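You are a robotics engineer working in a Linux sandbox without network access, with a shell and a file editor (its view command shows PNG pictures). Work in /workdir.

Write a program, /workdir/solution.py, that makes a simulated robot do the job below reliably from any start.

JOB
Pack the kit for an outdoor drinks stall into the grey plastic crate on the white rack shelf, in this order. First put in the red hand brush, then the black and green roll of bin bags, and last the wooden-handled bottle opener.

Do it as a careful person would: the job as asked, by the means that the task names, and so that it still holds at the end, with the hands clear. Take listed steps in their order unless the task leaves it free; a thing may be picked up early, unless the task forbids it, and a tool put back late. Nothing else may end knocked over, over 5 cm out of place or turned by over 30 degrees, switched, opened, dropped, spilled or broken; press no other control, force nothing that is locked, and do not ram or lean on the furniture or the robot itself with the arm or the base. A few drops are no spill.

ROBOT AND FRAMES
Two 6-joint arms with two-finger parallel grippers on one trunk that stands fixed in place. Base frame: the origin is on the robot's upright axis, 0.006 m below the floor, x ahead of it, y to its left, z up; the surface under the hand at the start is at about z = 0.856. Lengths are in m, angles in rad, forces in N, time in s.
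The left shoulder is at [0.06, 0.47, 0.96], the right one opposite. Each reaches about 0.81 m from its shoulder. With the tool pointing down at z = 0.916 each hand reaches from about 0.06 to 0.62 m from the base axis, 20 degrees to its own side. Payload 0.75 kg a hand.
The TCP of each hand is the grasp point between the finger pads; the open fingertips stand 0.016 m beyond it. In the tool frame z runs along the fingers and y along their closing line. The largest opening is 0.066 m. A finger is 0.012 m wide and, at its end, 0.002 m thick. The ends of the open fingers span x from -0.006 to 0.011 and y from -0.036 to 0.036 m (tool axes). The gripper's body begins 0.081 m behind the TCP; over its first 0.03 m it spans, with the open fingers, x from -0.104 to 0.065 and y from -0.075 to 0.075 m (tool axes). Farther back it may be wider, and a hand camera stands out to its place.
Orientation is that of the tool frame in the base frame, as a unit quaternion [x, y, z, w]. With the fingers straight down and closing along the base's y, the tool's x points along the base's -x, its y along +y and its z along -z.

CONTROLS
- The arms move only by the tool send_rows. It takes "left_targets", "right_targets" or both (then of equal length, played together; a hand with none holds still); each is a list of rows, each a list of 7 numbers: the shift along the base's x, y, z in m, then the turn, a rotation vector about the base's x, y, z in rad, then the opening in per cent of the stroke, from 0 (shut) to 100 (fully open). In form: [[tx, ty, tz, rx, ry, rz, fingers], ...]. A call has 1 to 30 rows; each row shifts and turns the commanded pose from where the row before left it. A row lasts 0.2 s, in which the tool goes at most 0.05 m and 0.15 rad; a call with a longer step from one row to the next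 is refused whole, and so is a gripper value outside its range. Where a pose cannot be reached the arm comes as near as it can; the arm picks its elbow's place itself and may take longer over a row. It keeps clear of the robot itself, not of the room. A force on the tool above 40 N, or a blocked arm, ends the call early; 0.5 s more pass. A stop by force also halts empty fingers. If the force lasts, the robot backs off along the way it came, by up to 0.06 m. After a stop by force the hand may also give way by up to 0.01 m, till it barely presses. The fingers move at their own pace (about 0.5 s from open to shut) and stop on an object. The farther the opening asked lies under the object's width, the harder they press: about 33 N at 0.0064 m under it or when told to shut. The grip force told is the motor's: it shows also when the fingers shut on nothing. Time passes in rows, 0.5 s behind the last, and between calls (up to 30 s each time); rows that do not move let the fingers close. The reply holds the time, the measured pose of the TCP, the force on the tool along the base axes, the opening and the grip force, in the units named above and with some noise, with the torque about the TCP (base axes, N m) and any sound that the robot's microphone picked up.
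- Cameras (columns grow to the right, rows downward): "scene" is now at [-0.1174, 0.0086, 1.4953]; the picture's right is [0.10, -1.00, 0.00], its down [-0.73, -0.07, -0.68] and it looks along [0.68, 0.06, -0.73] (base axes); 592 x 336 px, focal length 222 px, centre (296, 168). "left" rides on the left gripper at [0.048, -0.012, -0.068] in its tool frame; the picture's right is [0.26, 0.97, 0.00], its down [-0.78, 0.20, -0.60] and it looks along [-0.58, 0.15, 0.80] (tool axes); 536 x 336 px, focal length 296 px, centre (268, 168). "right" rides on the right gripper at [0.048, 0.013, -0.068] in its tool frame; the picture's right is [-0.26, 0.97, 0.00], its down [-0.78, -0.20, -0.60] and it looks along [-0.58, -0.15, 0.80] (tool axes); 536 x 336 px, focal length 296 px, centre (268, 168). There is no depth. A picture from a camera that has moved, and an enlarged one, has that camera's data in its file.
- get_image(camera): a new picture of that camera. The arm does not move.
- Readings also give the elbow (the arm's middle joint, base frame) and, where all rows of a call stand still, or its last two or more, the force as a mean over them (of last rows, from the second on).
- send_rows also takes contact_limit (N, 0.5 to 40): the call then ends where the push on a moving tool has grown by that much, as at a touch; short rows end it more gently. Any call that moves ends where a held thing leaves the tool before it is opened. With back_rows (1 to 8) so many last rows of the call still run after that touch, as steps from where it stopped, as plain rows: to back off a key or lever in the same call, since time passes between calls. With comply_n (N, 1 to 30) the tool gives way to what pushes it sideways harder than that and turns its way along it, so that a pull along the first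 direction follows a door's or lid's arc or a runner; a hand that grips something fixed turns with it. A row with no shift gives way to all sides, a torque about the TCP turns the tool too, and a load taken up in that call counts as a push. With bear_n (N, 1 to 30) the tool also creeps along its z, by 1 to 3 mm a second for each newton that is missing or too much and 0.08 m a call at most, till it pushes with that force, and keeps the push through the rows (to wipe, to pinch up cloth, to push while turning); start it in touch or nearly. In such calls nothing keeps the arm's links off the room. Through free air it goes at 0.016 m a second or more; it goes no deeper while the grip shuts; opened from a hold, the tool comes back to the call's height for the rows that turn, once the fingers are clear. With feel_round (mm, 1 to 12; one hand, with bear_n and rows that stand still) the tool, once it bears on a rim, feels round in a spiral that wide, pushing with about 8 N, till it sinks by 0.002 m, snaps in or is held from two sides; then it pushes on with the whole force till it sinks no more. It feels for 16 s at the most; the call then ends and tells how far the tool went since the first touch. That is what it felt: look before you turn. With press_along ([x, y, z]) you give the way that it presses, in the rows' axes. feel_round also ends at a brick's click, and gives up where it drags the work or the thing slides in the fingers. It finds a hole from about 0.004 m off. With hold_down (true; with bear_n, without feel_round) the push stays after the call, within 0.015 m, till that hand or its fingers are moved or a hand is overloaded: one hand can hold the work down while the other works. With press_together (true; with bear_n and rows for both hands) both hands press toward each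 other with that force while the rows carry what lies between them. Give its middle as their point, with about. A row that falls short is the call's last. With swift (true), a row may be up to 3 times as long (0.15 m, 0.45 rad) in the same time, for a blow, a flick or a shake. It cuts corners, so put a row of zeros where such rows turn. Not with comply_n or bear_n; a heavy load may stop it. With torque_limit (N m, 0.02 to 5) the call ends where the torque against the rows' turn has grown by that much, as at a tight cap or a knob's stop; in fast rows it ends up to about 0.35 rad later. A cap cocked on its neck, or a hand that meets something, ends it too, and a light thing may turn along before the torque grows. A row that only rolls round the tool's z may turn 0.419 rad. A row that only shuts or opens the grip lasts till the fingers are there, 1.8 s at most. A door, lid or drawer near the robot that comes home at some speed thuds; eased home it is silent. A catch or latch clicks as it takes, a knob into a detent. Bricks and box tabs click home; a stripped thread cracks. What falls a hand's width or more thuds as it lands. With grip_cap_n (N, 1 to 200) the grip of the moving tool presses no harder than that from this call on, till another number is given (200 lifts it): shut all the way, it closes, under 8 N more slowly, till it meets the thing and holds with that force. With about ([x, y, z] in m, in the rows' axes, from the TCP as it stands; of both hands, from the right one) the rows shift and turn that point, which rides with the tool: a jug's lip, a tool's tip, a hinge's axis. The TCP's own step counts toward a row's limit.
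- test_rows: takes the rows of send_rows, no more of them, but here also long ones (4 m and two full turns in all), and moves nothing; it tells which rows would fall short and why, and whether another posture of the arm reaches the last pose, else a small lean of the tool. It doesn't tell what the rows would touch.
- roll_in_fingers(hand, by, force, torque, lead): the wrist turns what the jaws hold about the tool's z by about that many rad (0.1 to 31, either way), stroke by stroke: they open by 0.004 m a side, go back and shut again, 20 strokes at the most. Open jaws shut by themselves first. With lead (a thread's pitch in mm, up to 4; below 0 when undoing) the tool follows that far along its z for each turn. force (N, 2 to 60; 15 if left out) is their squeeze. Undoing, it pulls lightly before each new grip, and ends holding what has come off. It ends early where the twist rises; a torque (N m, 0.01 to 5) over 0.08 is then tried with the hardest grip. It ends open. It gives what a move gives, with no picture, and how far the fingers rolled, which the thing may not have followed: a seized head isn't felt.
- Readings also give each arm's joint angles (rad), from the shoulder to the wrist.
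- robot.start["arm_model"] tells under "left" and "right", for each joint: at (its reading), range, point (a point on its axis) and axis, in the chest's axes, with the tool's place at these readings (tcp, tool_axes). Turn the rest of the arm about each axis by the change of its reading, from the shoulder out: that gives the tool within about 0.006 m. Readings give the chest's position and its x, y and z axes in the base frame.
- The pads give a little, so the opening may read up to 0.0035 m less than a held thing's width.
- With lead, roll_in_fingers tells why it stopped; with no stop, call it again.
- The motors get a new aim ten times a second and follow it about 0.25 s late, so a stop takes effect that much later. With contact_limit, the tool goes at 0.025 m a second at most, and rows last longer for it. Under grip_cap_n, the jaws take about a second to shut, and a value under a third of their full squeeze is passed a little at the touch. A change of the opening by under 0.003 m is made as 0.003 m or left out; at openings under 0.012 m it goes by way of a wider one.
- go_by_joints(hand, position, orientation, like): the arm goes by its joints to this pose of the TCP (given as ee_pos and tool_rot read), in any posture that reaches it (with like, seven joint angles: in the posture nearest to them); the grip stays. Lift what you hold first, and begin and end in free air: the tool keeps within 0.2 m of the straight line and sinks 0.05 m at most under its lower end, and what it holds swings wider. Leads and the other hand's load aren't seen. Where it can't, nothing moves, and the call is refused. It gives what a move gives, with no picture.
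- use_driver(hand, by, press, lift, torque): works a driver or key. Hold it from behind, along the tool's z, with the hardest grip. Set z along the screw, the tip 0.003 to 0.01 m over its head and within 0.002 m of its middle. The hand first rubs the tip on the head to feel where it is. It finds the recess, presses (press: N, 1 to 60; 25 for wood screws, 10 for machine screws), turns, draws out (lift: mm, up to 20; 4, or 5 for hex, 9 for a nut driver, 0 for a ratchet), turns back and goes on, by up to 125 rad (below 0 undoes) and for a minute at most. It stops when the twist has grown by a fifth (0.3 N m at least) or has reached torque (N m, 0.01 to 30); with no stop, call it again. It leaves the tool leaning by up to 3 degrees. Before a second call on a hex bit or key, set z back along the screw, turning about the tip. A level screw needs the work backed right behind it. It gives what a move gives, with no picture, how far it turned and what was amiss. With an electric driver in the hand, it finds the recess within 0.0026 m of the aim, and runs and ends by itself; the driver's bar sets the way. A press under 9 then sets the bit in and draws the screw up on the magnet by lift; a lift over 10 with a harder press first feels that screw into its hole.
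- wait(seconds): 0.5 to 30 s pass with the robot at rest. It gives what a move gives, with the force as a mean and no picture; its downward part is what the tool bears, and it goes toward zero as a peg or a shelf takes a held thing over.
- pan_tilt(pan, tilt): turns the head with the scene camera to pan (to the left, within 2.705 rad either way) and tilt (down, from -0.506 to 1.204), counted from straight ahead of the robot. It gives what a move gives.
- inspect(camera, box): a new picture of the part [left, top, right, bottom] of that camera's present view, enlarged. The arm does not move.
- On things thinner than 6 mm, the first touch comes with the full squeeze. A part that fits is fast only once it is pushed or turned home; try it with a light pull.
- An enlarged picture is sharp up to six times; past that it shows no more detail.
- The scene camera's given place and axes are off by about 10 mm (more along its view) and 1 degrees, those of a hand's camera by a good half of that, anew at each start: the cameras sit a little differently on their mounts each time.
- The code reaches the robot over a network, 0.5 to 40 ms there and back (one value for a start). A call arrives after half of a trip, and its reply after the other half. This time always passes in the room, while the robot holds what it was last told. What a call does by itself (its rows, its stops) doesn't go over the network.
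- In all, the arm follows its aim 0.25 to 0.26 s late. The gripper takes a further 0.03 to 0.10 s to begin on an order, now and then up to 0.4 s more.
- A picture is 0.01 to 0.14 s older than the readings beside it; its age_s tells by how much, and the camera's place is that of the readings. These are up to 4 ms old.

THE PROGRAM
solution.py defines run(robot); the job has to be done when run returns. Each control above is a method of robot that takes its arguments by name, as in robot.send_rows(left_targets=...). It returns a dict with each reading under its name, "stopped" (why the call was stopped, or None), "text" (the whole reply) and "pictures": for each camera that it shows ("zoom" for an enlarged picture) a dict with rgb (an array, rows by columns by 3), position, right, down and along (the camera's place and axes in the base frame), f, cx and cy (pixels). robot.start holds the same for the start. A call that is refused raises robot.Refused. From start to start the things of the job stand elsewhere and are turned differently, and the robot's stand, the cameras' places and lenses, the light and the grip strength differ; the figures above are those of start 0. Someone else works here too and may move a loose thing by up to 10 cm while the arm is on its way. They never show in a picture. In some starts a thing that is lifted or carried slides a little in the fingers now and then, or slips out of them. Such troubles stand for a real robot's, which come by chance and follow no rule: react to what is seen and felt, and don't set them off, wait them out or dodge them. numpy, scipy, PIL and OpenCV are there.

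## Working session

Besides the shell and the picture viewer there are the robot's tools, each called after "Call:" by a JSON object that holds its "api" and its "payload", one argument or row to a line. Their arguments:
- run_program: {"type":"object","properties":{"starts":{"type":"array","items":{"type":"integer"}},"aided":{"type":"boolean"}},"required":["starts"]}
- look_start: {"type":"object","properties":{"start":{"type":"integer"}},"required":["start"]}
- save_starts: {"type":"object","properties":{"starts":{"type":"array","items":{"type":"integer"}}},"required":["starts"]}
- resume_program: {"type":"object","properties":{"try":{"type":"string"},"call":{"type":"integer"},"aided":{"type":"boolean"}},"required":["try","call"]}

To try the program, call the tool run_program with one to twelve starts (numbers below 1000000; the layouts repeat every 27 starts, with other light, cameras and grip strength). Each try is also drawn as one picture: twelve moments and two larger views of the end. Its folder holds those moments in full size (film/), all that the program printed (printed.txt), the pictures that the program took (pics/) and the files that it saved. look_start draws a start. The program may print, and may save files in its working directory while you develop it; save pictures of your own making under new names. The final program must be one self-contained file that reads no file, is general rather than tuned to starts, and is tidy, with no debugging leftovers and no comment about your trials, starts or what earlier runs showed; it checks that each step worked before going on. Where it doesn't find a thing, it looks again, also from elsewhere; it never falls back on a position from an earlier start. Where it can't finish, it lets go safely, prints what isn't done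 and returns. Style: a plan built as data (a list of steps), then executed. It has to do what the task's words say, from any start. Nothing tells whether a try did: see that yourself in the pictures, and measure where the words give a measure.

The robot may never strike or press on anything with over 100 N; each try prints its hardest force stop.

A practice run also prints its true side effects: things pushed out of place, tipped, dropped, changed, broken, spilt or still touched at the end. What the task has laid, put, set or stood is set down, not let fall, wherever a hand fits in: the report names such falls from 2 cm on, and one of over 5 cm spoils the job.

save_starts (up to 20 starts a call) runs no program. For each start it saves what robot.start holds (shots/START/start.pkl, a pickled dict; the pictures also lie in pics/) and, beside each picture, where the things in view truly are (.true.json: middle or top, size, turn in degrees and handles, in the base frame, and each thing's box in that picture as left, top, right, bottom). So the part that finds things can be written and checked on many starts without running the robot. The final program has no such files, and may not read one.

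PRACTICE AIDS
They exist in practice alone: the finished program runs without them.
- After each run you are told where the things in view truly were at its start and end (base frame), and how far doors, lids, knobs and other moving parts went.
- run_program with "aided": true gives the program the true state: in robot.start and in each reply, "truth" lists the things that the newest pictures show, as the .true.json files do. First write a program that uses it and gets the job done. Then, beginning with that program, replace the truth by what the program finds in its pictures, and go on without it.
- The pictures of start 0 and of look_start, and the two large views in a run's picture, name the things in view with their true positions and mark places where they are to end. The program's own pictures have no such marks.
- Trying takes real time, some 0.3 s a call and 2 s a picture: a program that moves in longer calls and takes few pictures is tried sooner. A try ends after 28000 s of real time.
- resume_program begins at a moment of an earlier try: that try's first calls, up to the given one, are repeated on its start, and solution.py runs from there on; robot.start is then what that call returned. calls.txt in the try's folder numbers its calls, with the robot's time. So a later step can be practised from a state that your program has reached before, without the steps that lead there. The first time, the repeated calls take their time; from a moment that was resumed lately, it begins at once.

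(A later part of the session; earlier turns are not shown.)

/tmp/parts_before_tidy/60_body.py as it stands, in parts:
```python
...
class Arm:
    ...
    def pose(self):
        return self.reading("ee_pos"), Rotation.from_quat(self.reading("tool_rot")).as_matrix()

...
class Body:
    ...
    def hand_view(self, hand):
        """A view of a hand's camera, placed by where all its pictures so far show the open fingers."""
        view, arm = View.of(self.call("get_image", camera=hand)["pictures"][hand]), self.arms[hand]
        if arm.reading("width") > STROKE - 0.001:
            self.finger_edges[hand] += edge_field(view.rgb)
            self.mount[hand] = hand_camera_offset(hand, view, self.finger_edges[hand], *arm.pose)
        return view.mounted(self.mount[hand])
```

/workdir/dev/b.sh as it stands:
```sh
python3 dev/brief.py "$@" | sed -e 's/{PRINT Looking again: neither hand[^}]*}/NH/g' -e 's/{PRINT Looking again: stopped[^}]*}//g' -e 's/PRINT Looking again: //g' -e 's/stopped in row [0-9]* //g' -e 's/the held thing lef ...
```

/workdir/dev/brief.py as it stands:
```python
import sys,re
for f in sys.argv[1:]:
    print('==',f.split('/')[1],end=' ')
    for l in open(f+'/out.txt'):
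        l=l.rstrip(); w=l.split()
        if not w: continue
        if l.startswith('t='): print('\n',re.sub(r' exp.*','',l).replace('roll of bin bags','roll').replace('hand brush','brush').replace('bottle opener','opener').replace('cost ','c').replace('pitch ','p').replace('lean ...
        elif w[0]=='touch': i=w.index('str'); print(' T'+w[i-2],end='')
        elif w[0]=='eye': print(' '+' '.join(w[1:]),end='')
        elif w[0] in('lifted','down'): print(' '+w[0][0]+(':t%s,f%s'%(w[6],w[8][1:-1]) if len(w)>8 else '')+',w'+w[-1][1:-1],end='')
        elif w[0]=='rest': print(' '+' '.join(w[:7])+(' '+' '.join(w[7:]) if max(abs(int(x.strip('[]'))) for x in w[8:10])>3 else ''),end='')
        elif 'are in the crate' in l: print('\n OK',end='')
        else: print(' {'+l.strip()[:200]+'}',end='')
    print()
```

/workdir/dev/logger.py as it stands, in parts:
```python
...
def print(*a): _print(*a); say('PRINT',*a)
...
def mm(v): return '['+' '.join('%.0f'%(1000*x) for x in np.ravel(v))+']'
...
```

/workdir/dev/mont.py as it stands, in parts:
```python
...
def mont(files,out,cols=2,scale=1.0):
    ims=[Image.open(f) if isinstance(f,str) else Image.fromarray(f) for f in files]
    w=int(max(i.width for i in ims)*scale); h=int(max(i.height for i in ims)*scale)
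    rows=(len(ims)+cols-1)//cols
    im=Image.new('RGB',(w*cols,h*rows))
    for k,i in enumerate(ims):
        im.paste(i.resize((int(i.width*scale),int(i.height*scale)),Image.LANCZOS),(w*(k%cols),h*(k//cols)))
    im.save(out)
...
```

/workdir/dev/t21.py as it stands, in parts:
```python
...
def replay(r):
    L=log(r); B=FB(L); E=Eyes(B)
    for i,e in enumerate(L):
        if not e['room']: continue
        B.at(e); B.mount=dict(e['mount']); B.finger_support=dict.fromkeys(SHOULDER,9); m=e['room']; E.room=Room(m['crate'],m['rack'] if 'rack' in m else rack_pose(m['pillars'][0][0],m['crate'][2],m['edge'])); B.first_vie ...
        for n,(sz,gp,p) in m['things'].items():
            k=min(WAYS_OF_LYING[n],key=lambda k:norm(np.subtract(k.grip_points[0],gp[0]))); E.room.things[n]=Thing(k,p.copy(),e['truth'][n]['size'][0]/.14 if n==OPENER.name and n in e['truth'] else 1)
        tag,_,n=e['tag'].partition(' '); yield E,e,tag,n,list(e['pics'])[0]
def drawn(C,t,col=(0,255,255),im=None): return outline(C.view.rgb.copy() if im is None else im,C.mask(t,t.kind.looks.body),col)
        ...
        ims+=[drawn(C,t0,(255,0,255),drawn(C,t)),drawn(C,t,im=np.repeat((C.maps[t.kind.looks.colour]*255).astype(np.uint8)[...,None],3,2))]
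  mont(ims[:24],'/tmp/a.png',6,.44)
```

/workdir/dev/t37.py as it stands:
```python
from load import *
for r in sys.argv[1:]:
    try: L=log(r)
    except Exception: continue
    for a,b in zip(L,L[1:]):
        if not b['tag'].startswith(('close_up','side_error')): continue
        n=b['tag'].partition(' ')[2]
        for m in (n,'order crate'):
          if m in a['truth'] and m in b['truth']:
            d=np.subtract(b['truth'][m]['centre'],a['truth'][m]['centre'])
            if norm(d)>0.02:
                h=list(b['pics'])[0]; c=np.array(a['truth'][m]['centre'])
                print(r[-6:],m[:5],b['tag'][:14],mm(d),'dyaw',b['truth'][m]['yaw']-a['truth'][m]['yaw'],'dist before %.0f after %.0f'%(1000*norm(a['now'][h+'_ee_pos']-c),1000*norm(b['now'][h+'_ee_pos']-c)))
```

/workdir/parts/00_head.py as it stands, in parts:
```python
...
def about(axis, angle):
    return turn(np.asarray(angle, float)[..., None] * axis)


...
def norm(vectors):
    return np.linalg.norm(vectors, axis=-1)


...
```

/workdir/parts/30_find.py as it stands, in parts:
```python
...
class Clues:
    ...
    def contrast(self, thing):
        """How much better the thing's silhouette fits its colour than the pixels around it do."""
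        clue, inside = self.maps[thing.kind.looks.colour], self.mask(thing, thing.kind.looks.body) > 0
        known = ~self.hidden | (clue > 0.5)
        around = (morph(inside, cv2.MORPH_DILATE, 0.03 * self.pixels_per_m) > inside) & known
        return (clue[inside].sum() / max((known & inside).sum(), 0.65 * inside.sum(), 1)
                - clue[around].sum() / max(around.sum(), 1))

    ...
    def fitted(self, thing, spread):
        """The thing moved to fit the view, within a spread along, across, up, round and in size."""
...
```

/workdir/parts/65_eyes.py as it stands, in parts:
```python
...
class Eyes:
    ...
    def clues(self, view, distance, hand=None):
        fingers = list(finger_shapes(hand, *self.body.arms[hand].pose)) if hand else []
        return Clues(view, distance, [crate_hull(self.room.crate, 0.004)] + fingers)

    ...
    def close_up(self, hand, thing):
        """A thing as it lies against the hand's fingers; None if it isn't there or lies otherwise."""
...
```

Call:
{"api": "run_program", "payload": {
  "starts": [154,155,156,157,158,159,160,161,162,163,164,165],
  "aided": true
}}

```text
start 154: the program ran to its end; ended at 417 s after 211 calls; force stops 0; side effects: none; picture: runs/020_start154/film.png
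truly, at the start (base frame, m): hand brush middle [0.357, 0.172, 0.895], turned -53.0 degrees; order crate middle [0.647, 0.164, 0.941], turned 96.0 degrees; roll of bin bags middle [0.672, -0.241, 0.883], turned 92.0 degrees; bottle opener middle [0.415, -0.107, 0.864], turned 70.0 degrees; right curtain middle [0.567, 0.578, 1.215], slid to 0.6446 (shut 0.0, open 0.806); bean packet middle [0.579, 0.445, 0.916], turned -87.0 degrees
truly, at the end (base frame, m): hand brush middle [0.662, 0.133, 0.886], turned 67.0 degrees; order crate middle [0.647, 0.163, 0.941], turned 96.0 degrees; roll of bin bags middle [0.608, 0.306, 0.895], turned -175.0 degrees; bottle opener middle [0.584, 0.211, 0.876], turned -145.0 degrees; right curtain middle [0.567, 0.578, 1.215], slid to 0.6446 (shut 0.0, open 0.806); bean packet middle [0.579, 0.445, 0.916], turned -87.0 degrees
truly, parts that move: right curtain slides from 0 (shut) to 806 (open) mm: 644.6 at the start, 644.6 to 644.6 on the way, 644.6 at the end; ring pull turns from 0 (shut) to 85 (open) degrees: -0 at the start, -0 to -0 on the way, -0 at the end; ring pull turns from 0 (shut) to 85 (open) degrees: -0 at the start, -0 to -0 on the way, -0 at the end
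Looking again: the roll of bin bags does not lie as it was seen
The brush, the bin bags and the opener are in the crate.

start 155: the program ran to its end; ended at 393 s after 228 calls; force stops 0; side effects: none; picture: runs/020_start155/film.png
truly, at the start (base frame, m): hand brush middle [0.259, 0.122, 0.886], turned 80.0 degrees; order crate middle [0.608, 0.076, 0.932], turned 13.0 degrees; roll of bin bags middle [0.474, -0.393, 0.873], turned 34.0 degrees; bottle opener middle [0.298, -0.246, 0.853], turned 110.0 degrees; right curtain middle [0.497, 0.514, 1.206], slid to 0.6446 (shut 0.0, open 0.806); bean packet middle [0.498, 0.381, 0.907], turned -91.0 degrees
truly, at the end (base frame, m): hand brush middle [0.618, -0.017, 0.877], turned -166.0 degrees; order crate middle [0.608, 0.076, 0.932], turned 13.0 degrees; roll of bin bags middle [0.596, 0.122, 0.883], turned -19.0 degrees; bottle opener middle [0.516, 0.065, 0.865], turned 176.0 degrees; right curtain middle [0.497, 0.514, 1.206], slid to 0.6446 (shut 0.0, open 0.806); bean packet middle [0.498, 0.381, 0.907], turned -91.0 degrees; ring pull middle [0.573, -0.614, 1.01], turned to -0.0 degrees (shut 0.0, open 85.0); wheat beer can middle [0.574, -0.614, 0.93], turned -103.0 degrees
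truly, parts that move: right curtain slides from 0 (shut) to 806 (open) mm: 644.6 at the start, 644.6 to 644.6 on the way, 644.6 at the end; ring pull turns from 0 (shut) to 85 (open) degrees: -0 at the start, -0 to -0 on the way, -0 at the end; ring pull turns from 0 (shut) to 85 (open) degrees: -0 at the start, -0 to -0 on the way, -0 at the end; ring pull turns from 0 (shut) to 85 (open) degrees: -0 at the start, -0 to -0 on the way, -0 at the end; ring pull turns from 0 (shut) to 85 (open) degrees: -0 at the start, -0 to -0 on the way, -0 at the end
Looking again: the roll of bin bags does not lie as it was seen
Looking again: the roll of bin bags does not lie as it was seen
Looking again: the roll of bin bags does not lie as it was seen
The brush, the bin bags and the opener are in the crate.

start 156: the program ran to its end; ended at 252 s after 139 calls; force stops 0; side effects: none; picture: runs/020_start156/film.png
truly, at the start (base frame, m): hand brush middle [0.313, 0.162, 0.886], turned -85.0 degrees; order crate middle [0.542, 0.064, 0.933], turned 91.0 degrees; roll of bin bags middle [0.361, -0.368, 0.874], turned 119.0 degrees; bottle opener middle [0.296, -0.076, 0.854], turned 65.0 degrees; right curtain middle [0.556, 0.499, 1.207], slid to 0.6446 (shut 0.0, open 0.806); bean packet middle [0.551, 0.366, 0.908], turned -94.0 degrees
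truly, at the end (base frame, m): hand brush middle [0.611, 0.073, 0.878], turned 94.0 degrees; order crate middle [0.543, 0.064, 0.933], turned 91.0 degrees; roll of bin bags middle [0.506, 0.01, 0.886], turned 79.0 degrees; bottle opener middle [0.485, 0.142, 0.866], turned 64.0 degrees; right curtain middle [0.556, 0.499, 1.207], slid to 0.6446 (shut 0.0, open 0.806); ring pull middle [0.58, -0.631, 1.011], turned to -0.0 degrees (shut 0.0, open 85.0); bean packet middle [0.551, 0.366, 0.908], turned -94.0 degrees; ring pull middle [0.55, -0.726, 1.011], turned to -0.0 degrees (shut 0.0, open 85.0)
truly, parts that move: right curtain slides from 0 (shut) to 806 (open) mm: 644.6 at the start, 644.6 to 644.6 on the way, 644.6 at the end; ring pull turns from 0 (shut) to 85 (open) degrees: -0 at the start, -0 to -0 on the way, -0 at the end; ring pull turns from 0 (shut) to 85 (open) degrees: -0 at the start, -0 to -0 on the way, -0 at the end; ring pull turns from 0 (shut) to 85 (open) degrees: -0 at the start, -0 to -0 on the way, -0 at the end
Looking again: the bottle opener does not lie as it was seen
The brush, the bin bags and the opener are in the crate.

start 157: the program ran to its end; ended at 449 s after 250 calls; force stops 0; side effects: none; picture: runs/020_start157/film.png
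truly, at the start (base frame, m): hand brush middle [0.362, 0.244, 0.884], turned -70.0 degrees; order crate middle [0.691, 0.171, 0.93], turned 77.0 degrees; roll of bin bags middle [0.539, -0.187, 0.872], turned 41.0 degrees; bottle opener middle [0.374, -0.111, 0.852], turned 79.0 degrees; ring pull middle [0.641, -0.517, 1.009], turned to -0.0 degrees (shut 0.0, open 85.0); ring pull middle [0.614, -0.613, 1.009], turned to -0.0 degrees (shut 0.0, open 85.0); wheat beer can middle [0.642, -0.517, 0.929], turned -104.0 degrees; wheat beer can middle [0.615, -0.613, 0.929], turned -112.0 degrees
truly, at the end (base frame, m): hand brush middle [0.759, 0.162, 0.875], turned 80.0 degrees; order crate middle [0.686, 0.168, 0.93], turned 77.0 degrees; roll of bin bags middle [0.634, 0.139, 0.884], turned -72.0 degrees; bottle opener middle [0.662, 0.277, 0.864], turned 125.0 degrees; right curtain middle [0.582, 0.612, 1.204], slid to 0.6446 (shut 0.0, open 0.806); ring pull middle [0.614, -0.613, 1.009], turned to -0.0 degrees (shut 0.0, open 85.0); ring pull middle [0.641, -0.517, 1.009], turned to -0.0 degrees (shut 0.0, open 85.0); bean packet middle [0.581, 0.479, 0.905], turned -92.0 degrees
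truly, parts that move: ring pull turns from 0 (shut) to 85 (open) degrees: -0 at the start, -0 to -0 on the way, -0 at the end; ring pull turns from 0 (shut) to 85 (open) degrees: -0 at the start, -0 to -0 on the way, -0 at the end; right curtain slides from 0 (shut) to 806 (open) mm: 644.6 at the start, 644.6 to 644.6 on the way, 644.6 at the end; ring pull turns from 0 (shut) to 85 (open) degrees: -0 at the start, -0 to -0 on the way, -0 at the end; ring pull turns from 0 (shut) to 85 (open) degrees: -0 at the start, -0 to -0 on the way, -0 at the end
Looking again: stopped in row 5 (right hand): the held thing left the tool; the commanded pose is now the measured one
The brush, the bin bags and the opener are in the crate.

start 158: the program ran to its end; ended at 208 s after 119 calls; force stops 0; side effects: none; picture: runs/020_start158/film.png
truly, at the start (base frame, m): hand brush middle [0.268, 0.18, 0.887], turned -81.0 degrees; order crate middle [0.511, -0.03, 0.933], turned -88.0 degrees; roll of bin bags middle [0.466, -0.353, 0.874], turned 81.0 degrees; bottle opener middle [0.297, -0.088, 0.855], turned -106.0 degrees; right curtain middle [0.487, 0.544, 1.207], slid to 0.6446 (shut 0.0, open 0.806); bean packet middle [0.493, 0.41, 0.908], turned -89.0 degrees; bean packet middle [0.493, 0.41, 0.763], turned -83.0 degrees
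truly, at the end (base frame, m): hand brush middle [0.432, -0.044, 0.878], turned -89.0 degrees; order crate middle [0.511, -0.03, 0.933], turned -88.0 degrees; roll of bin bags middle [0.595, -0.08, 0.886], turned 93.0 degrees; bottle opener middle [0.522, -0.094, 0.867], turned -87.0 degrees; right curtain middle [0.487, 0.544, 1.207], slid to 0.6446 (shut 0.0, open 0.806); bean packet middle [0.493, 0.41, 0.908], turned -89.0 degrees; ring pull middle [0.603, -0.581, 1.011], turned to -0.0 degrees (shut 0.0, open 85.0); ring pull middle [0.581, -0.678, 1.011], turned to -0.0 degrees (shut 0.0, open 85.0)
truly, parts that move: right curtain slides from 0 (shut) to 806 (open) mm: 644.6 at the start, 644.6 to 644.6 on the way, 644.6 at the end; ring pull turns from 0 (shut) to 85 (open) degrees: -0 at the start, -0 to -0 on the way, -0 at the end; ring pull turns from 0 (shut) to 85 (open) degrees: -0 at the start, -0 to -0 on the way, -0 at the end; ring pull turns from 0 (shut) to 85 (open) degrees: -0 at the start, -0 to -0 on the way, -0 at the end; ring pull turns from 0 (shut) to 85 (open) degrees: -0 at the start, -0 to -0 on the way, -0 at the end
The brush, the bin bags and the opener are in the crate.

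start 159: the program ran to its end; ended at 337 s after 179 calls; force stops 0; side effects: none; picture: runs/020_start159/film.png
truly, at the start (base frame, m): hand brush middle [0.269, 0.218, 0.881], turned -73.0 degrees; order crate middle [0.516, 0.131, 0.927], turned -95.0 degrees; roll of bin bags middle [0.512, -0.204, 0.869], turned 146.0 degrees; bottle opener middle [0.304, -0.036, 0.849], turned -85.0 degrees; ring pull middle [0.661, -0.513, 1.006], turned to -0.0 degrees (shut 0.0, open 85.0); ring pull middle [0.647, -0.612, 1.006], turned to -0.0 degrees (shut 0.0, open 85.0); right curtain middle [0.45, 0.598, 1.201], slid to 0.6446 (shut 0.0, open 0.806); wheat beer can middle [0.662, -0.513, 0.926], turned -97.0 degrees; bean packet middle [0.467, 0.465, 0.902], turned -85.0 degrees; wheat beer can middle [0.648, -0.612, 0.926], turned -105.0 degrees
truly, at the end (base frame, m): hand brush middle [0.624, 0.122, 0.872], turned -94.0 degrees; order crate middle [0.539, 0.119, 0.927], turned -96.0 degrees; roll of bin bags middle [0.5, 0.058, 0.879], turned -106.0 degrees; bottle opener middle [0.475, 0.153, 0.861], turned -110.0 degrees; right curtain middle [0.45, 0.598, 1.201], slid to 0.6446 (shut 0.0, open 0.806); bean packet middle [0.467, 0.465, 0.902], turned -85.0 degrees
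truly, parts that move: ring pull turns from 0 (shut) to 85 (open) degrees: -0 at the start, -0 to -0 on the way, -0 at the end; ring pull turns from 0 (shut) to 85 (open) degrees: -0 at the start, -0 to -0 on the way, -0 at the end; right curtain slides from 0 (shut) to 806 (open) mm: 644.6 at the start, 644.6 to 644.6 on the way, 644.6 at the end; ring pull turns from 0 (shut) to 85 (open) degrees: -0 at the start, -0 to -0 on the way, -0 at the end; ring pull turns from 0 (shut) to 85 (open) degrees: -0 at the start, -0 to -0 on the way, -0 at the end
The brush, the bin bags and the opener are in the crate.

start 160: the program ran to its end; ended at 324 s after 181 calls; force stops 0; side effects: none; picture: runs/020_start160/film.png
truly, at the start (base frame, m): hand brush middle [0.256, 0.156, 0.895], turned 100.0 degrees; order crate middle [0.54, 0.009, 0.942], turned 113.0 degrees; roll of bin bags middle [0.565, -0.389, 0.883], turned -174.0 degrees; bottle opener middle [0.28, -0.2, 0.864], turned 97.0 degrees; right curtain middle [0.451, 0.532, 1.216], slid to 0.6446 (shut 0.0, open 0.806); bean packet middle [0.468, 0.399, 0.917], turned -85.0 degrees; bean packet middle [0.468, 0.399, 0.772], turned -79.0 degrees
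truly, at the end (base frame, m): hand brush middle [0.619, 0.043, 0.887], turned 112.0 degrees; order crate middle [0.54, 0.009, 0.942], turned 113.0 degrees; roll of bin bags middle [0.477, 0.067, 0.895], turned 91.0 degrees; bottle opener middle [0.517, -0.083, 0.876], turned -123.0 degrees; right curtain middle [0.451, 0.532, 1.216], slid to 0.6446 (shut 0.0, open 0.806); bean packet middle [0.468, 0.399, 0.917], turned -85.0 degrees
truly, parts that move: right curtain slides from 0 (shut) to 806 (open) mm: 644.6 at the start, 644.6 to 644.6 on the way, 644.6 at the end; ring pull turns from 0 (shut) to 85 (open) degrees: -0 at the start, -0 to -0 on the way, -0 at the end; ring pull turns from 0 (shut) to 85 (open) degrees: -0 at the start, -0 to -0 on the way, -0 at the end; ring pull turns from 0 (shut) to 85 (open) degrees: -0 at the start, -0 to -0 on the way, -0 at the end; ring pull turns from 0 (shut) to 85 (open) degrees: -0 at the start, -0 to -0 on the way, -0 at the end
Looking again: the roll of bin bags does not lie as it was seen
Looking again: the roll of bin bags does not lie as it was seen
The brush, the bin bags and the opener are in the crate.

start 161: the program ran to its end; ended at 390 s after 222 calls; force stops 0; side effects: none; picture: runs/020_start161/film.png
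truly, at the start (base frame, m): hand brush middle [0.259, 0.204, 0.879], turned -78.0 degrees; order crate middle [0.572, 0.109, 0.925], turned -83.0 degrees; roll of bin bags middle [0.38, -0.299, 0.866], turned 63.0 degrees; bottle opener middle [0.293, -0.088, 0.847], turned 64.0 degrees; right curtain middle [0.451, 0.564, 1.199], slid to 0.6446 (shut 0.0, open 0.806); bean packet middle [0.461, 0.431, 0.9], turned -88.0 degrees; ring pull middle [0.603, -0.556, 1.004], turned to -0.0 degrees (shut 0.0, open 85.0); ring pull middle [0.584, -0.654, 1.004], turned to -0.0 degrees (shut 0.0, open 85.0); wheat beer can middle [0.604, -0.556, 0.923], turned -100.0 degrees; crown cap middle [0.713, -0.5, 1.113], turned -74.0 degrees; wheat beer can middle [0.585, -0.654, 0.923], turned -108.0 degrees; bean packet middle [0.461, 0.431, 0.755], turned -82.0 degrees
truly, at the end (base frame, m): hand brush middle [0.596, 0.069, 0.87], turned 68.0 degrees; order crate middle [0.573, 0.108, 0.925], turned -83.0 degrees; roll of bin bags middle [0.476, 0.174, 0.878], turned 101.0 degrees; bottle opener middle [0.551, 0.203, 0.859], turned 83.0 degrees; right curtain middle [0.451, 0.564, 1.199], slid to 0.6446 (shut 0.0, open 0.806); bean packet middle [0.461, 0.431, 0.9], turned -88.0 degrees; ring pull middle [0.603, -0.556, 1.004], turned to -0.0 degrees (shut 0.0, open 85.0)
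truly, parts that move: right curtain slides from 0 (shut) to 806 (open) mm: 644.6 at the start, 644.6 to 644.6 on the way, 644.6 at the end; ring pull turns from 0 (shut) to 85 (open) degrees: -0 at the start, -0 to -0 on the way, -0 at the end; ring pull turns from 0 (shut) to 85 (open) degrees: -0 at the start, -0 to -0 on the way, -0 at the end; ring pull turns from 0 (shut) to 85 (open) degrees: -0 at the start, -0 to -0 on the way, -0 at the end; ring pull turns from 0 (shut) to 85 (open) degrees: -0 at the start, -0 to -0 on the way, -0 at the end
Looking again: the roll of bin bags does not lie as it was seen
Looking again: the roll of bin bags does not lie as it was seen
The brush, the bin bags and the opener are in the crate.

start 162: the program ran to its end; ended at 314 s after 185 calls; force stops 0; side effects: none; picture: runs/020_start162/film.png
truly, at the start (base frame, m): hand brush middle [0.264, 0.177, 0.895], turned -43.0 degrees; order crate middle [0.596, 0.104, 0.941], turned 94.0 degrees; roll of bin bags middle [0.533, -0.225, 0.883], turned 177.0 degrees; bottle opener middle [0.318, -0.023, 0.863], turned 176.0 degrees; right curtain middle [0.516, 0.534, 1.215], slid to 0.6446 (shut 0.0, open 0.806); bean packet middle [0.522, 0.401, 0.916], turned -89.0 degrees; ring pull middle [0.634, -0.59, 1.02], turned to -0.0 degrees (shut 0.0, open 85.0); ring pull middle [0.612, -0.688, 1.02], turned to -0.0 degrees (shut 0.0, open 85.0); wheat beer can middle [0.635, -0.591, 0.94], turned -101.0 degrees; wheat beer can middle [0.613, -0.688, 0.94], turned -109.0 degrees
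truly, at the end (base frame, m): hand brush middle [0.661, 0.104, 0.886], turned 93.0 degrees; order crate middle [0.595, 0.104, 0.941], turned 94.0 degrees; roll of bin bags middle [0.552, 0.051, 0.895], turned 120.0 degrees; bottle opener middle [0.569, 0.173, 0.875], turned 108.0 degrees; right curtain middle [0.516, 0.534, 1.215], slid to 0.6446 (shut 0.0, open 0.806); bean packet middle [0.522, 0.401, 0.916], turned -89.0 degrees; ring pull middle [0.634, -0.59, 1.02], turned to -0.0 degrees (shut 0.0, open 85.0)
truly, parts that move: right curtain slides from 0 (shut) to 806 (open) mm: 644.6 at the start, 644.6 to 644.6 on the way, 644.6 at the end; ring pull turns from 0 (shut) to 85 (open) degrees: -0 at the start, -0 to -0 on the way, -0 at the end; ring pull turns from 0 (shut) to 85 (open) degrees: -0 at the start, -0 to -0 on the way, -0 at the end; ring pull turns from 0 (shut) to 85 (open) degrees: -0 at the start, -0 to -0 on the way, -0 at the end; ring pull turns from 0 (shut) to 85 (open) degrees: -0 at the start, -0 to -0 on the way, -0 at the end
Looking again: stopped in row 6 (left hand): the held thing left the tool; the commanded pose is now the measured one
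The brush, the bin bags and the opener are in the crate.

start 163: the program ran to its end; ended at 337 s after 211 calls; force stops 0; side effects: none; picture: runs/020_start163/film.png
truly, at the start (base frame, m): hand brush middle [0.249, 0.246, 0.881], turned -57.0 degrees; order crate middle [0.601, 0.066, 0.928], turned -27.0 degrees; roll of bin bags middle [0.484, -0.403, 0.869], turned 90.0 degrees; bottle opener middle [0.294, -0.233, 0.85], turned -159.0 degrees; right curtain middle [0.515, 0.51, 1.202], slid to 0.6446 (shut 0.0, open 0.806); ring pull middle [0.556, -0.619, 1.006], turned to -0.0 degrees (shut 0.0, open 85.0); bean packet middle [0.512, 0.377, 0.903], turned -93.0 degrees; ring pull middle [0.527, -0.715, 1.006], turned to -0.0 degrees (shut 0.0, open 85.0); wheat beer can middle [0.557, -0.62, 0.926], turned -105.0 degrees; crown cap middle [0.67, -0.574, 1.116], turned -79.0 degrees; wheat beer can middle [0.528, -0.716, 0.926], turned -113.0 degrees; beer bottle middle [0.67, -0.574, 0.98], turned -79.0 degrees
truly, at the end (base frame, m): hand brush middle [0.622, 0.031, 0.873], turned 178.0 degrees; order crate middle [0.601, 0.066, 0.928], turned -27.0 degrees; roll of bin bags middle [0.582, 0.168, 0.881], turned -30.0 degrees; bottle opener middle [0.532, 0.113, 0.862], turned 165.0 degrees; right curtain middle [0.515, 0.51, 1.202], slid to 0.6446 (shut 0.0, open 0.806); bean packet middle [0.512, 0.377, 0.903], turned -93.0 degrees; ring pull middle [0.556, -0.619, 1.006], turned to -0.0 degrees (shut 0.0, open 85.0); wheat beer can middle [0.557, -0.62, 0.926], turned -105.0 degrees
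truly, parts that move: right curtain slides from 0 (shut) to 806 (open) mm: 644.6 at the start, 644.6 to 644.6 on the way, 644.6 at the end; ring pull turns from 0 (shut) to 85 (open) degrees: -0 at the start, -0 to -0 on the way, -0 at the end; ring pull turns from 0 (shut) to 85 (open) degrees: -0 at the start, -0 to -0 on the way, -0 at the end; ring pull turns from 0 (shut) to 85 (open) degrees: -0 at the start, -0 to -0 on the way, -0 at the end; ring pull turns from 0 (shut) to 85 (open) degrees: -0 at the start, -0 to -0 on the way, -0 at the end; ring pull turns from 0 (shut) to 85 (open) degrees: -0 at the start, -0 to -0 on the way, -0 at the end; ring pull turns from 0 (shut) to 85 (open) degrees: -0 at the start, -0 to -0 on the way, -0 at the end
The brush, the bin bags and the opener are in the crate.

start 164: the program ran to its end; ended at 301 s after 166 calls; force stops 0; side effects: none; picture: runs/020_start164/film.png
truly, at the start (base frame, m): hand brush middle [0.288, 0.192, 0.897], turned -61.0 degrees; order crate middle [0.55, 0.051, 0.943], turned 88.0 degrees; roll of bin bags middle [0.496, -0.312, 0.884], turned 161.0 degrees; bottle opener middle [0.316, -0.186, 0.865], turned 48.0 degrees; right curtain middle [0.433, 0.56, 1.217], slid to 0.6446 (shut 0.0, open 0.806); bean packet middle [0.453, 0.428, 0.918], turned -83.0 degrees; ring pull middle [0.666, -0.546, 1.021], turned to -0.0 degrees (shut 0.0, open 85.0); ring pull middle [0.655, -0.645, 1.021], turned to -0.0 degrees (shut 0.0, open 85.0); bean packet middle [0.453, 0.428, 0.773], turned -77.0 degrees; wheat beer can middle [0.667, -0.546, 0.941], turned -95.0 degrees
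truly, at the end (base frame, m): hand brush middle [0.621, 0.048, 0.888], turned 90.0 degrees; order crate middle [0.549, 0.05, 0.943], turned 88.0 degrees; roll of bin bags middle [0.509, -0.006, 0.896], turned 74.0 degrees; bottle opener middle [0.494, 0.126, 0.877], turned -121.0 degrees; right curtain middle [0.433, 0.56, 1.217], slid to 0.6446 (shut 0.0, open 0.806); bean packet middle [0.453, 0.428, 0.918], turned -83.0 degrees
truly, parts that move: right curtain slides from 0 (shut) to 806 (open) mm: 644.6 at the start, 644.6 to 644.6 on the way, 644.6 at the end; ring pull turns from 0 (shut) to 85 (open) degrees: -0 at the start, -0 to -0 on the way, -0 at the end; ring pull turns from 0 (shut) to 85 (open) degrees: -0 at the start, -0 to -0 on the way, -0 at the end; ring pull turns from 0 (shut) to 85 (open) degrees: -0 at the start, -0 to -0 on the way, -0 at the end; ring pull turns from 0 (shut) to 85 (open) degrees: -0 at the start, -0 to -0 on the way, -0 at the end
The brush, the bin bags and the opener are in the crate.

start 165: the program ran to its end; ended at 409 s after 241 calls; force stops 0; side effects: none; picture: runs/020_start165/film.png
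truly, at the start (base frame, m): hand brush middle [0.336, 0.253, 0.895], turned -115.0 degrees; order crate middle [0.631, 0.14, 0.941], turned -86.0 degrees; roll of bin bags middle [0.531, -0.237, 0.883], turned 126.0 degrees; bottle opener middle [0.315, -0.05, 0.863], turned -30.0 degrees; ring pull middle [0.577, -0.524, 1.02], turned to -0.0 degrees (shut 0.0, open 85.0); ring pull middle [0.544, -0.619, 1.02], turned to -0.0 degrees (shut 0.0, open 85.0); right curtain middle [0.587, 0.606, 1.215], slid to 0.6446 (shut 0.0, open 0.806); wheat beer can middle [0.578, -0.525, 0.94], turned -108.0 degrees; wheat beer can middle [0.545, -0.619, 0.94], turned -116.0 degrees; bean packet middle [0.578, 0.473, 0.916], turned -96.0 degrees; crown cap middle [0.693, -0.485, 1.13], turned -82.0 degrees; ring pull middle [0.478, -0.721, 0.888], turned to -0.0 degrees (shut 0.0, open 85.0); ring pull middle [0.601, -0.591, 0.891], turned to -0.0 degrees (shut 0.0, open 85.0); crown cap middle [0.708, -0.621, 1.13], turned -104.0 degrees; beer bottle middle [0.693, -0.485, 0.994], turned -82.0 degrees
truly, at the end (base frame, m): hand brush middle [0.711, 0.153, 0.886], turned 90.0 degrees; order crate middle [0.628, 0.14, 0.941], turned -86.0 degrees; roll of bin bags middle [0.566, 0.14, 0.893], turned 123.0 degrees; bottle opener middle [0.616, 0.23, 0.875], turned 106.0 degrees; ring pull middle [0.544, -0.619, 1.02], turned to -0.0 degrees (shut 0.0, open 85.0); ring pull middle [0.577, -0.524, 1.02], turned to -0.0 degrees (shut 0.0, open 85.0); wheat beer can middle [0.545, -0.619, 0.94], turned -116.0 degrees; wheat beer can middle [0.578, -0.525, 0.94], turned -108.0 degrees; right curtain middle [0.587, 0.606, 1.215], slid to 0.6446 (shut 0.0, open 0.806);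 ring pull middle [0.478, -0.721, 0.888], turned to -0.0 degrees (shut 0.0, open 85.0); bean packet middle [0.578, 0.473, 0.916], turned -96.0 degrees
truly, parts that move: ring pull turns from 0 (shut) to 85 (open) degrees: -0 at the start, -0 to -0 on the way, -0 at the end; ring pull turns from 0 (shut) to 85 (open) degrees: -0 at the start, -0 to -0 on the way, -0 at the end; right curtain slides from 0 (shut) to 806 (open) mm: 644.6 at the start, 644.6 to 644.6 on the way, 644.6 at the end; ring pull turns from 0 (shut) to 85 (open) degrees: -0 at the start, -0 to -0 on the way, -0 at the end; ring pull turns from 0 (shut) to 85 (open) degrees: -0 at the start, -0 to -0 on the way, -0 at the end
Looking again: the roll of bin bags does not lie as it was seen
Looking again: stopped in row 6 (right hand): the held thing left the tool; the commanded pose is now the measured one
The brush, the bin bags and the opener are in the crate.
```

```bash
cd /workdir && sh dev/b.sh runs/020* 2>&1 | cut -c1-260; cd dev; python3 t37.py ../runs/020*
```

```text
== 020_start154  {SURVEY [-0 -0 1] [604 451 857 50]} L[0 -3]-1
 t=19 brush left crate c0/57 p-10 l0.15 -0.75 | C[4 -14]2 S0 S1 l:t0,f40,w37 T15(8) d:t43,f-19,w37 rest [-1 -3 17] 1 tilt 90 L[1 5]1
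 t=111 roll right relay c3/52 p20 l0.45 0.00 | CNONE ! L[1 8]3
 t=142 roll right relay c6/59 p-30 l0.60 0.00 | C[-1 -12]-1 S7 T7(14) S2 l:t14,f13,w50 T0(7) d:t9,f-2,w50 L[-2 0]-2
 t=223 roll left crate c3/40 p-20 l0.30 -0.15 | C[-11 -14]3 S11 T4(23) S1 l:t3,f31,w47 T-6(16) d:t12,f8,w47 rest [4 -4 26] -1 tilt 2 L[1 -1]-0
 t=298 opener right relay c0/22 p20 l0.00 0.00 | C[12 -7]-6 S7 T5(22) l:t2,f35,w21 T4(16) d:t3,f0,w21 L[1 -1]0
 t=350 opener left crate c1/13 p-10 l0.15 0.30 | C[-19 -3]3 S4 T5(21) l:t8,f38,w21 T1(18) d:t5,f11,w21 rest [5 -7 7] -1 tilt 0
 OK
== 020_start155  {SURVEY [-1 -3 1] [524 380 848 -30]} L[-1 3]1
 t=20 brush left crate c1/45 p-20 l0.15 0.75 | C[3 0]2 S0 S2 l:t1,f39,w37 T5(5) d:t47,f-3,w37 rest [0 10 17] 1 tilt 90 L[-0 6]0
 t=98 roll right relay c0/30 p0 l0.00 0.00 | CNONE ! L[-1 9]1
 t=109 roll right relay c0/30 p0 l0.00 0.00 | C[4 5]1 S0 S1 l:t54,f31,w51 T-12(37) d:t28,f-8,w44 L[-5 -2]1
 t=171 roll left crate c1/28 p30 l0.15 0.45 | C[-1 13]0 S8 SNONE ! L[-7 -2]2
 t=197 roll left crate c0/22 p-30 l0.00 -0.30 | C[-1 19]4 S11 SNONE ! L[-7 -2]1
 t=222 roll left crate c0/22 p-30 l0.00 -0.30 | C[-0 16]2 S8 S1 l:t55,f28,w52 T3(10) d:t32,f3,w52 rest [-0 0 23] -2 tilt 56 L[-2 -0]-1
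 t=277 opener right relay c0/13 p-10 l0.00 0.00 | C[-2 3]-2 S1 T-0(26) l:t2,f42,w19 T-0(22) d:t1,f-1,w19 L[-2 1]-0
 t=333 opener left crate c1/7 p-20 l0.15 -0.15 | C[3 -8]2 S3 T-2(19) l:t7,f42,w19 T9(13) d:t0,f12,w18 rest [-1 7 5] -2 tilt 0
 OK
== 020_start156  {SURVEY [-2 2 1] [573 366 849 -75]} L[2 -5]-0
 t=21 brush left crate c1/16 p0 l0.30 -0.85 | C[-3 -1]-3 S5 S1 l:t0,f40,w36 T1(13) d:t49,f-8,w36 rest [-4 -1 17] 3 tilt 90 L[4 4]-2
 t=104 roll right crate c0/12 p30 l0.00 0.00 | C[2 -2]-3 S4 S0 l:t2,f42,w48 T-9(8) d:t7,f9,w47 rest [3 6 25] 3 tilt 2 L[2 2]0
 t=170 opener left crate c1/4 p-20 l0.15 0.15 | C[2 -0]-2 SNONE ! L[1 2]-0
 t=189 opener left crate c5/13 p-30 l0.15 0.30 | C[12 -1]-2 S1 T-1(14) l:t9,f43,w20 T-1(16) d:t8,f10,w19 rest [-13 -3 5] 3 tilt 0
 OK
== 020_start157  {SURVEY [-0 -1 1] [604 476 846 -40]} L[2 -3]-1 {SLIDE [-80 0 0] 1.9 left [691 170 846 1366]} {CRATE [-1 1]} {slid [621 179 846 1332]} L[2 -3]-1
 t=77 brush left crate c0/39 p0 l0.15 -0.75 | C[-4 -2]-2 S3 S1 l:t0,f40,w36 T-6(13) d:t42,f-13,w36 rest [-1 -2 17] 3 tilt 90 L[-1 5]2
 t=154 roll right relay c0/36 p30 l0.00 0.00 | C[3 1]2 S2 S3 l:t7,f31,w50 SLIP  d:t0,f0,w0 L[-1 5]1
 t=188 roll right relay c1/37 p40 l0.00 0.00 | C[2 -3]1 S5 S3 l:t4,f33,w49 T-0(10) d:t4,f-1,w49 L[-1 2]0
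 t=247 roll left crate c1/20 p30 l0.15 -0.15 | C[8 -0]1 S5 S0 l:t7,f37,w49 T-5(14) d:t10,f9,w48 rest [-1 -4 26] 2 tilt 2 L[3 0]0
 t=310 opener right relay c0/15 p10 l0.00 0.00 | C[-3 3]-2 S2 T1(26) l:t2,f40,w20 T2(13) d:t3,f0,w20 L[2 -0]1
 t=362 opener left crate c2/7 p-20 l0.15 0.15 | C[0 1]-1 S3 T-1(18) l:t9,f45,w20 T1(15) d:t0,f12,w20 rest [-3 -1 6] 3 tilt 0 {SLIDE [70 -9 0] 1.9 left [621 179 846 1332]} {CRATE [-0 1]} {slid [686 169 846 1348]}
 OK
== 020_start158  {SURVEY [-2 -1 1] [514 409 849 10]} L[2 -5]-0
 t=20 brush right crate c2/27 p-20 l0.30 -0.75 | C[-3 -6]0 S1 S1 l:t1,f37,w36 T12(19) d:t40,f-2,w35 rest [0 4 17] -1 tilt 90 L[4 8]3
 t=96 roll right crate c0/20 p-20 l0.00 0.45 | C[3 -6]-2 S0 S5 l:t7,f39,w48 T2(7) d:t20,f6,w48 rest [1 5 25] 1 tilt 2 L[2 -2]0
 t=152 opener right crate c12/17 p-30 l0.15 0.00 | C[-18 -1]-0 S1 T5(23) l:t11,f38,w21 T5(12) d:t8,f10,w21 rest [13 1 6] 1 tilt 0
 OK
== 020_start159  {SURVEY [-1 -2 3] [490 465 845 95]} L[4 -5]-1 {SLIDE [28 -28 0] 0.0 left [515 129 845 1483]} {CRATE [-1 -1]} {slid [537 119 845 1467]} L[4 -4]-1
 t=81 brush left crate c0/40 p10 l0.00 0.65 | C[-1 5]-1 S1 S1 l:t1,f39,w36 T9(6) d:t38,f2,w36 rest [-2 6 15] 2 tilt 90 L[4 5]-2
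 t=148 roll right relay c0/35 p0 l0.00 0.00 | C[-2 5]-0 S3 S2 l:t5,f38,w50 T-15(33) d:t2,f-1,w45 L[-3 -2]0
 t=213 roll left crate c16/37 p-50 l0.30 -0.45 | C[-0 3]0 S3 S4 l:t1,f33,w49 T-1(10) d:t28,f5,w49 rest [-3 0 22] 5 tilt 56 L[2 -0]1
 t=273 opener left crate c5/9 p20 l0.15 -0.30 | C[-1 3]1 S1 T-3(21) l:t9,f45,w19 T-4(16) d:t7,f11,w19 rest [1 6 4] 1 tilt 0
 OK
== 020_start160  {SURVEY [-1 1 2] [492 400 859 95]} L[-0 3]1
 t=20 brush left crate c1/25 p-20 l0.00 -0.55 | C[15 12]-6 S10 S8 l:t2,f41,w36 T18(8) d:t28,f4,w36 rest [-11 -6 16] -1 tilt 90 L[-0 -7]2
 t=90 roll right relay c0/24 p-20 l0.00 0.00 | C[-0 4]-2 S8 S1 l:t4,f35,w50 T2(18) d:t2,f-1,w50 L[2 1]-1
 t=143 roll left crate c0/7 p20 l0.00 0.00 | C[-7 16]-8 S15 SNONE ! L[2 1]-1
 t=170 roll left crate c0/7 p20 l0.00 0.00 | C[-8 17]-9 S16 SNONE ! L[2 1]-1
 t=196 roll left crate c0/7 p20 l0.00 0.00 | C[-7 17]-8 S15 S4 l:t4,f40,w49 T-8(14) d:t2,f11,w49 rest [-9 1 24] 8 tilt 2 L[2 -0]-0
 t=257 opener right crate c0/5 p-20 l0.00 -0.15 | C[-14 4]-4 S6 T0(31) l:t1,f39,w21 T-3(16) d:t5,f11,w21 rest [9 1 5] 4 tilt 0
 OK
== 020_start161  {SURVEY [-2 -3 2] [481 430 842 45]} L[3 -6]0
 t=18 brush left crate c0/26 p0 l0.00 -0.55 | C[-7 1]-1 S2 S0 l:t0,f39,w36 T-9(16) d:t37,f-25,w36 rest [-2 -14 16] 1 tilt 90 L[-2 4]-0
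 t=109 roll right relay c0/24 p10 l0.00 0.00 | C[-2 -5]-4 S3 S3 l:t3,f37,w50 T0(11) d:t2,f-1,w49 L[-3 -2]1
 t=162 roll left crate c0/16 p-20 l0.00 0.45 | C[-25 6]-5 SNONE ! L[-3 -2]1
 t=186 roll left crate c0/16 p-20 l0.00 0.45 | C[-22 6]-6 SNONE ! L[-3 -2]1
 t=208 roll left crate c0/16 p-20 l0.00 0.45 | C[-20 5]-5 SNONE S3 l:t5,f36,w47 T-2(18) d:t22,f5,w46 rest [18 5 24] 4 tilt 2 L[-0 1]1
 t=269 opener right relay c0/18 p0 l0.00 0.00 | C[2 -5]-2 S3 T-3(26) l:t1,f44,w20 T3(19) d:t0,f0,w20 L[0 1]1
 t=326 opener left crate c1/11 p-10 l0.15 0.15 | C[6 0]-0 S1 T2(18) l:t12,f40,w21 T5(15) d:t2,f12,w20 rest [-1 -3 5] 1 tilt 0
 OK
== 020_start162  {SURVEY [-2 1 1] [544 401 857 10]} L[-2 -4]-1
 t=18 brush left crate c0/25 p-10 l0.15 -0.75 | C[-10 3]2 S3 S2 l:t0,f39,w36 T10(8) d:t40,f0,w35 rest [-5 3 17] -1 tilt 90 L[5 -2]1
 t=95 roll right relay c0/19 p0 l0.00 0.00 | C[-1 6]5 S4 S5 l:t5,f37,w48 T-12(30) d:t1,f0,w45 L[3 4]-0
 t=157 roll left crate c2/11 p30 l0.15 -0.15 | C[6 -22]6 S15 S10 l:t4,f35,w50 T8(13) d:t3,f11,w49 rest [7 -10 26] -4 tilt 2 L[0 -0]-1
 t=211 opener left crate c0/3 p-20 l0.00 0.00 | C[3 -13]2 S3 T1(18) l:t1,f41,w20 SLIP  d:t0,f0,w0 L[-0 -0]1
 t=250 opener left crate c0/3 p-20 l0.00 0.00 | C[1 -13]3 S3 T-0(19) l:t1,f40,w20 T8(20) d:t4,f11,w20 rest [-10 3 6] -1 tilt 0
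 OK
== 020_start163  {SURVEY [-4 -0 3] [531 375 846 -55]} L[-1 -7]-1
 t=18 brush left crate c0/34 p-20 l0.00 0.55 | C[-3 4]2 S2 S2 l:t0,f41,w36 T-13(15) d:t35,f-21,w36 {TEXT left hand out of reach, approached as far as the arm can: row 1 (row 1: the arm can't take that pose from this posture; short by 0.0 m and 0.07 rad)} rest 
 t=108 roll right relay c0/30 p-10 l0.00 0.00 | C[-5 3]3 S4 S1 l:t3,f39,w50 T-15(22) d:t2,f-1,w46 L[-3 -3]0
 t=168 roll left crate c2/24 p-20 l0.15 -0.30 | C[1 5]2 S5 S4 l:t3,f32,w49 T1(11) d:t17,f7,w49 rest [1 -3 23] -2 tilt 2 L[2 -1]1
 t=222 opener right relay c0/19 p0 l0.00 0.00 | C[1 3]3 S0 T-3(28) l:t2,f45,w21 T-4(22) d:t0,f0,w21 L[2 3]1
 t=278 opener left crate c1/13 p-20 l0.15 0.00 | C[10 2]2 S0 T-2(18) l:t9,f43,w21 T-1(14) d:t8,f10,w21 rest [-10 1 4] -2 tilt 0
 OK
== 020_start164  {SURVEY [-1 -0 1] [474 429 859 115]} L[2 -5]-0
 t=19 brush left crate c0/23 p-10 l0.15 -0.75 | C[3 -3]0 S0 S1 l:t0,f42,w36 T12(7) d:t43,f0,w36 rest [1 -3 17] 2 tilt 90 L[-0 2]-0
 t=102 roll right crate c0/19 p30 l0.00 0.00 | C[1 -0]1 S3 S0 l:t2,f38,w47 T-10(12) d:t2,f11,w46 rest [-0 8 25] 1 tilt 2 L[1 -1]0
 t=172 opener right relay c0/12 p20 l0.00 0.00 | C[-9 -7]-5 S1 T-2(27) l:t4,f41,w22 T-1(10) d:t3,f-1,w22 L[0 -0]1
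 t=230 opener left crate c0/3 p20 l0.00 0.00 | C[-2 1]0 S1 T-0(24) l:t1,f40,w22 T3(17) d:t0,f12,w22 rest [-3 -0 6] 1 tilt 0
 OK
== 020_start165  {SURVEY [-0 -2 2] [598 467 858 -100]} L[6 -2]-0
 t=18 brush left crate c1/33 p-20 l0.15 -0.75 | C[4 -5]3 S7 S0 l:t1,f41,w36 T-4(16) d:t42,f-12,w36 rest [-0 -1 16] -4 tilt 90 L[-1 7]-1
 t=108 roll right relay c0/26 p20 l0.00 0.00 | CNONE ! L[6 4]0
 t=123 roll right relay c0/25 p-10 l0.15 0.00 | C[-0 3]2 S0 S0 l:t46,f38,w47 T-8(14) d:t40,f-9,w45 L[1 5]0
 t=184 roll left crate c1/15 p-30 l0.00 0.30 | C[-15 -1]4 S9 S3 l:t45,f14,w49 T-4(12) d:t24,f6,w48 rest [13 9 23] -1 tilt 56 L[3 -1]0
 t=244 opener right relay c0/11 p0 l0.00 0.00 | C[-3 9]1 S2 T-2(20) SLIP  d:t0,f0,w0 L[3 -1]1
 t=282 opener right relay c0/11 p0 l0.00 0.00 | C[-3 9]1 S1 T-2(20) l:t1,f46,w20 T-3(18) d:t2,f0,w20 L[1 1]1
 t=347 opener left crate c1/5 p-20 l0.15 0.00 | C[-3 -1]4 S3 T-2(18) l:t9,f44,w20 T3(11) d:t9,f11,w20 rest [3 -2 5] -3 tilt 0
 OK
art154 roll  close_up roll  [42 43 0] dyaw -3.0 dist before 577 after 102
art155 roll  close_up roll  [12 -62 -2] dyaw 15.0 dist before 391 after 122
art156 bottl side_error bot [4 -62 0] dyaw 1.0 dist before 123 after 60
art165 roll  close_up roll  [68 4 -2] dyaw 21.0 dist before 478 after 141
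```

```bash
cd /workdir/dev && export OMP_NUM_THREADS=1 OPENBLAS_NUM_THREADS=1 && cat > t48.py <<'E'
from t21 import *
ims=[]
for a in sys.argv[1:]:
    r,j=a.split(':'); r=glob.glob('../runs/*start'+r)[-1]; c=-1; seen=None
    for E,e,tag,n,h in replay(r):
        if 'roll' not in n or tag not in('close_up','side_error'): continue
        c+=tag=='close_up'
        if c!=int(j): continue
        v=E.body.hand_view(h)
        if tag=='close_up': t0=E.room.things[n]; s=seen=E.close_up(h,t0) or t0; C=E.clues(v,norm(t0.middle-v.position),h); k=0
        else:
            C=E.clues(v,norm(seen.middle-v.position),h); t0=seen
            s=C.fitted(seen,(0.004, 0.01, 0.003, 0.05, 0)); ac=about(Z,seen.pose[3])@Y
            er=(s.middle-seen.middle)@ac; seen=replace(seen,pose=seen.pose+[*(er*ac),0]); print(a,mm(er),C.contrast(s))
        k+=1
        ims+=[drawn(C,t0,(255,0,255),drawn(C,s)),drawn(C,s,im=np.repeat((C.maps[s.kind.looks.colour]*255).astype(np.uint8)[...,None],3,2))]
    ims+=[ims[-1]*0]*(2*(3-k))
mont(ims,'/tmp/a.png',6,.55)
E
python3 t48.py 155:3 160:1 161:1 162:1 151:1 142:1
```

```text
155:3 [14] 0.7993842788047304
155:3 [-9] 0.3538174863625366
160:1 [15] 0.8715105465522733
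160:1 [-9] 0.728950536257474
161:1 [-3] 0.42015520190579225
162:1 [-17] 0.8011341577810638
162:1 [11] 0.3823639644949355
151:1 [-24] 0.494687523522894
142:1 [-12] 0.7514526411084521
142:1 [8] 0.30701340065201044
```

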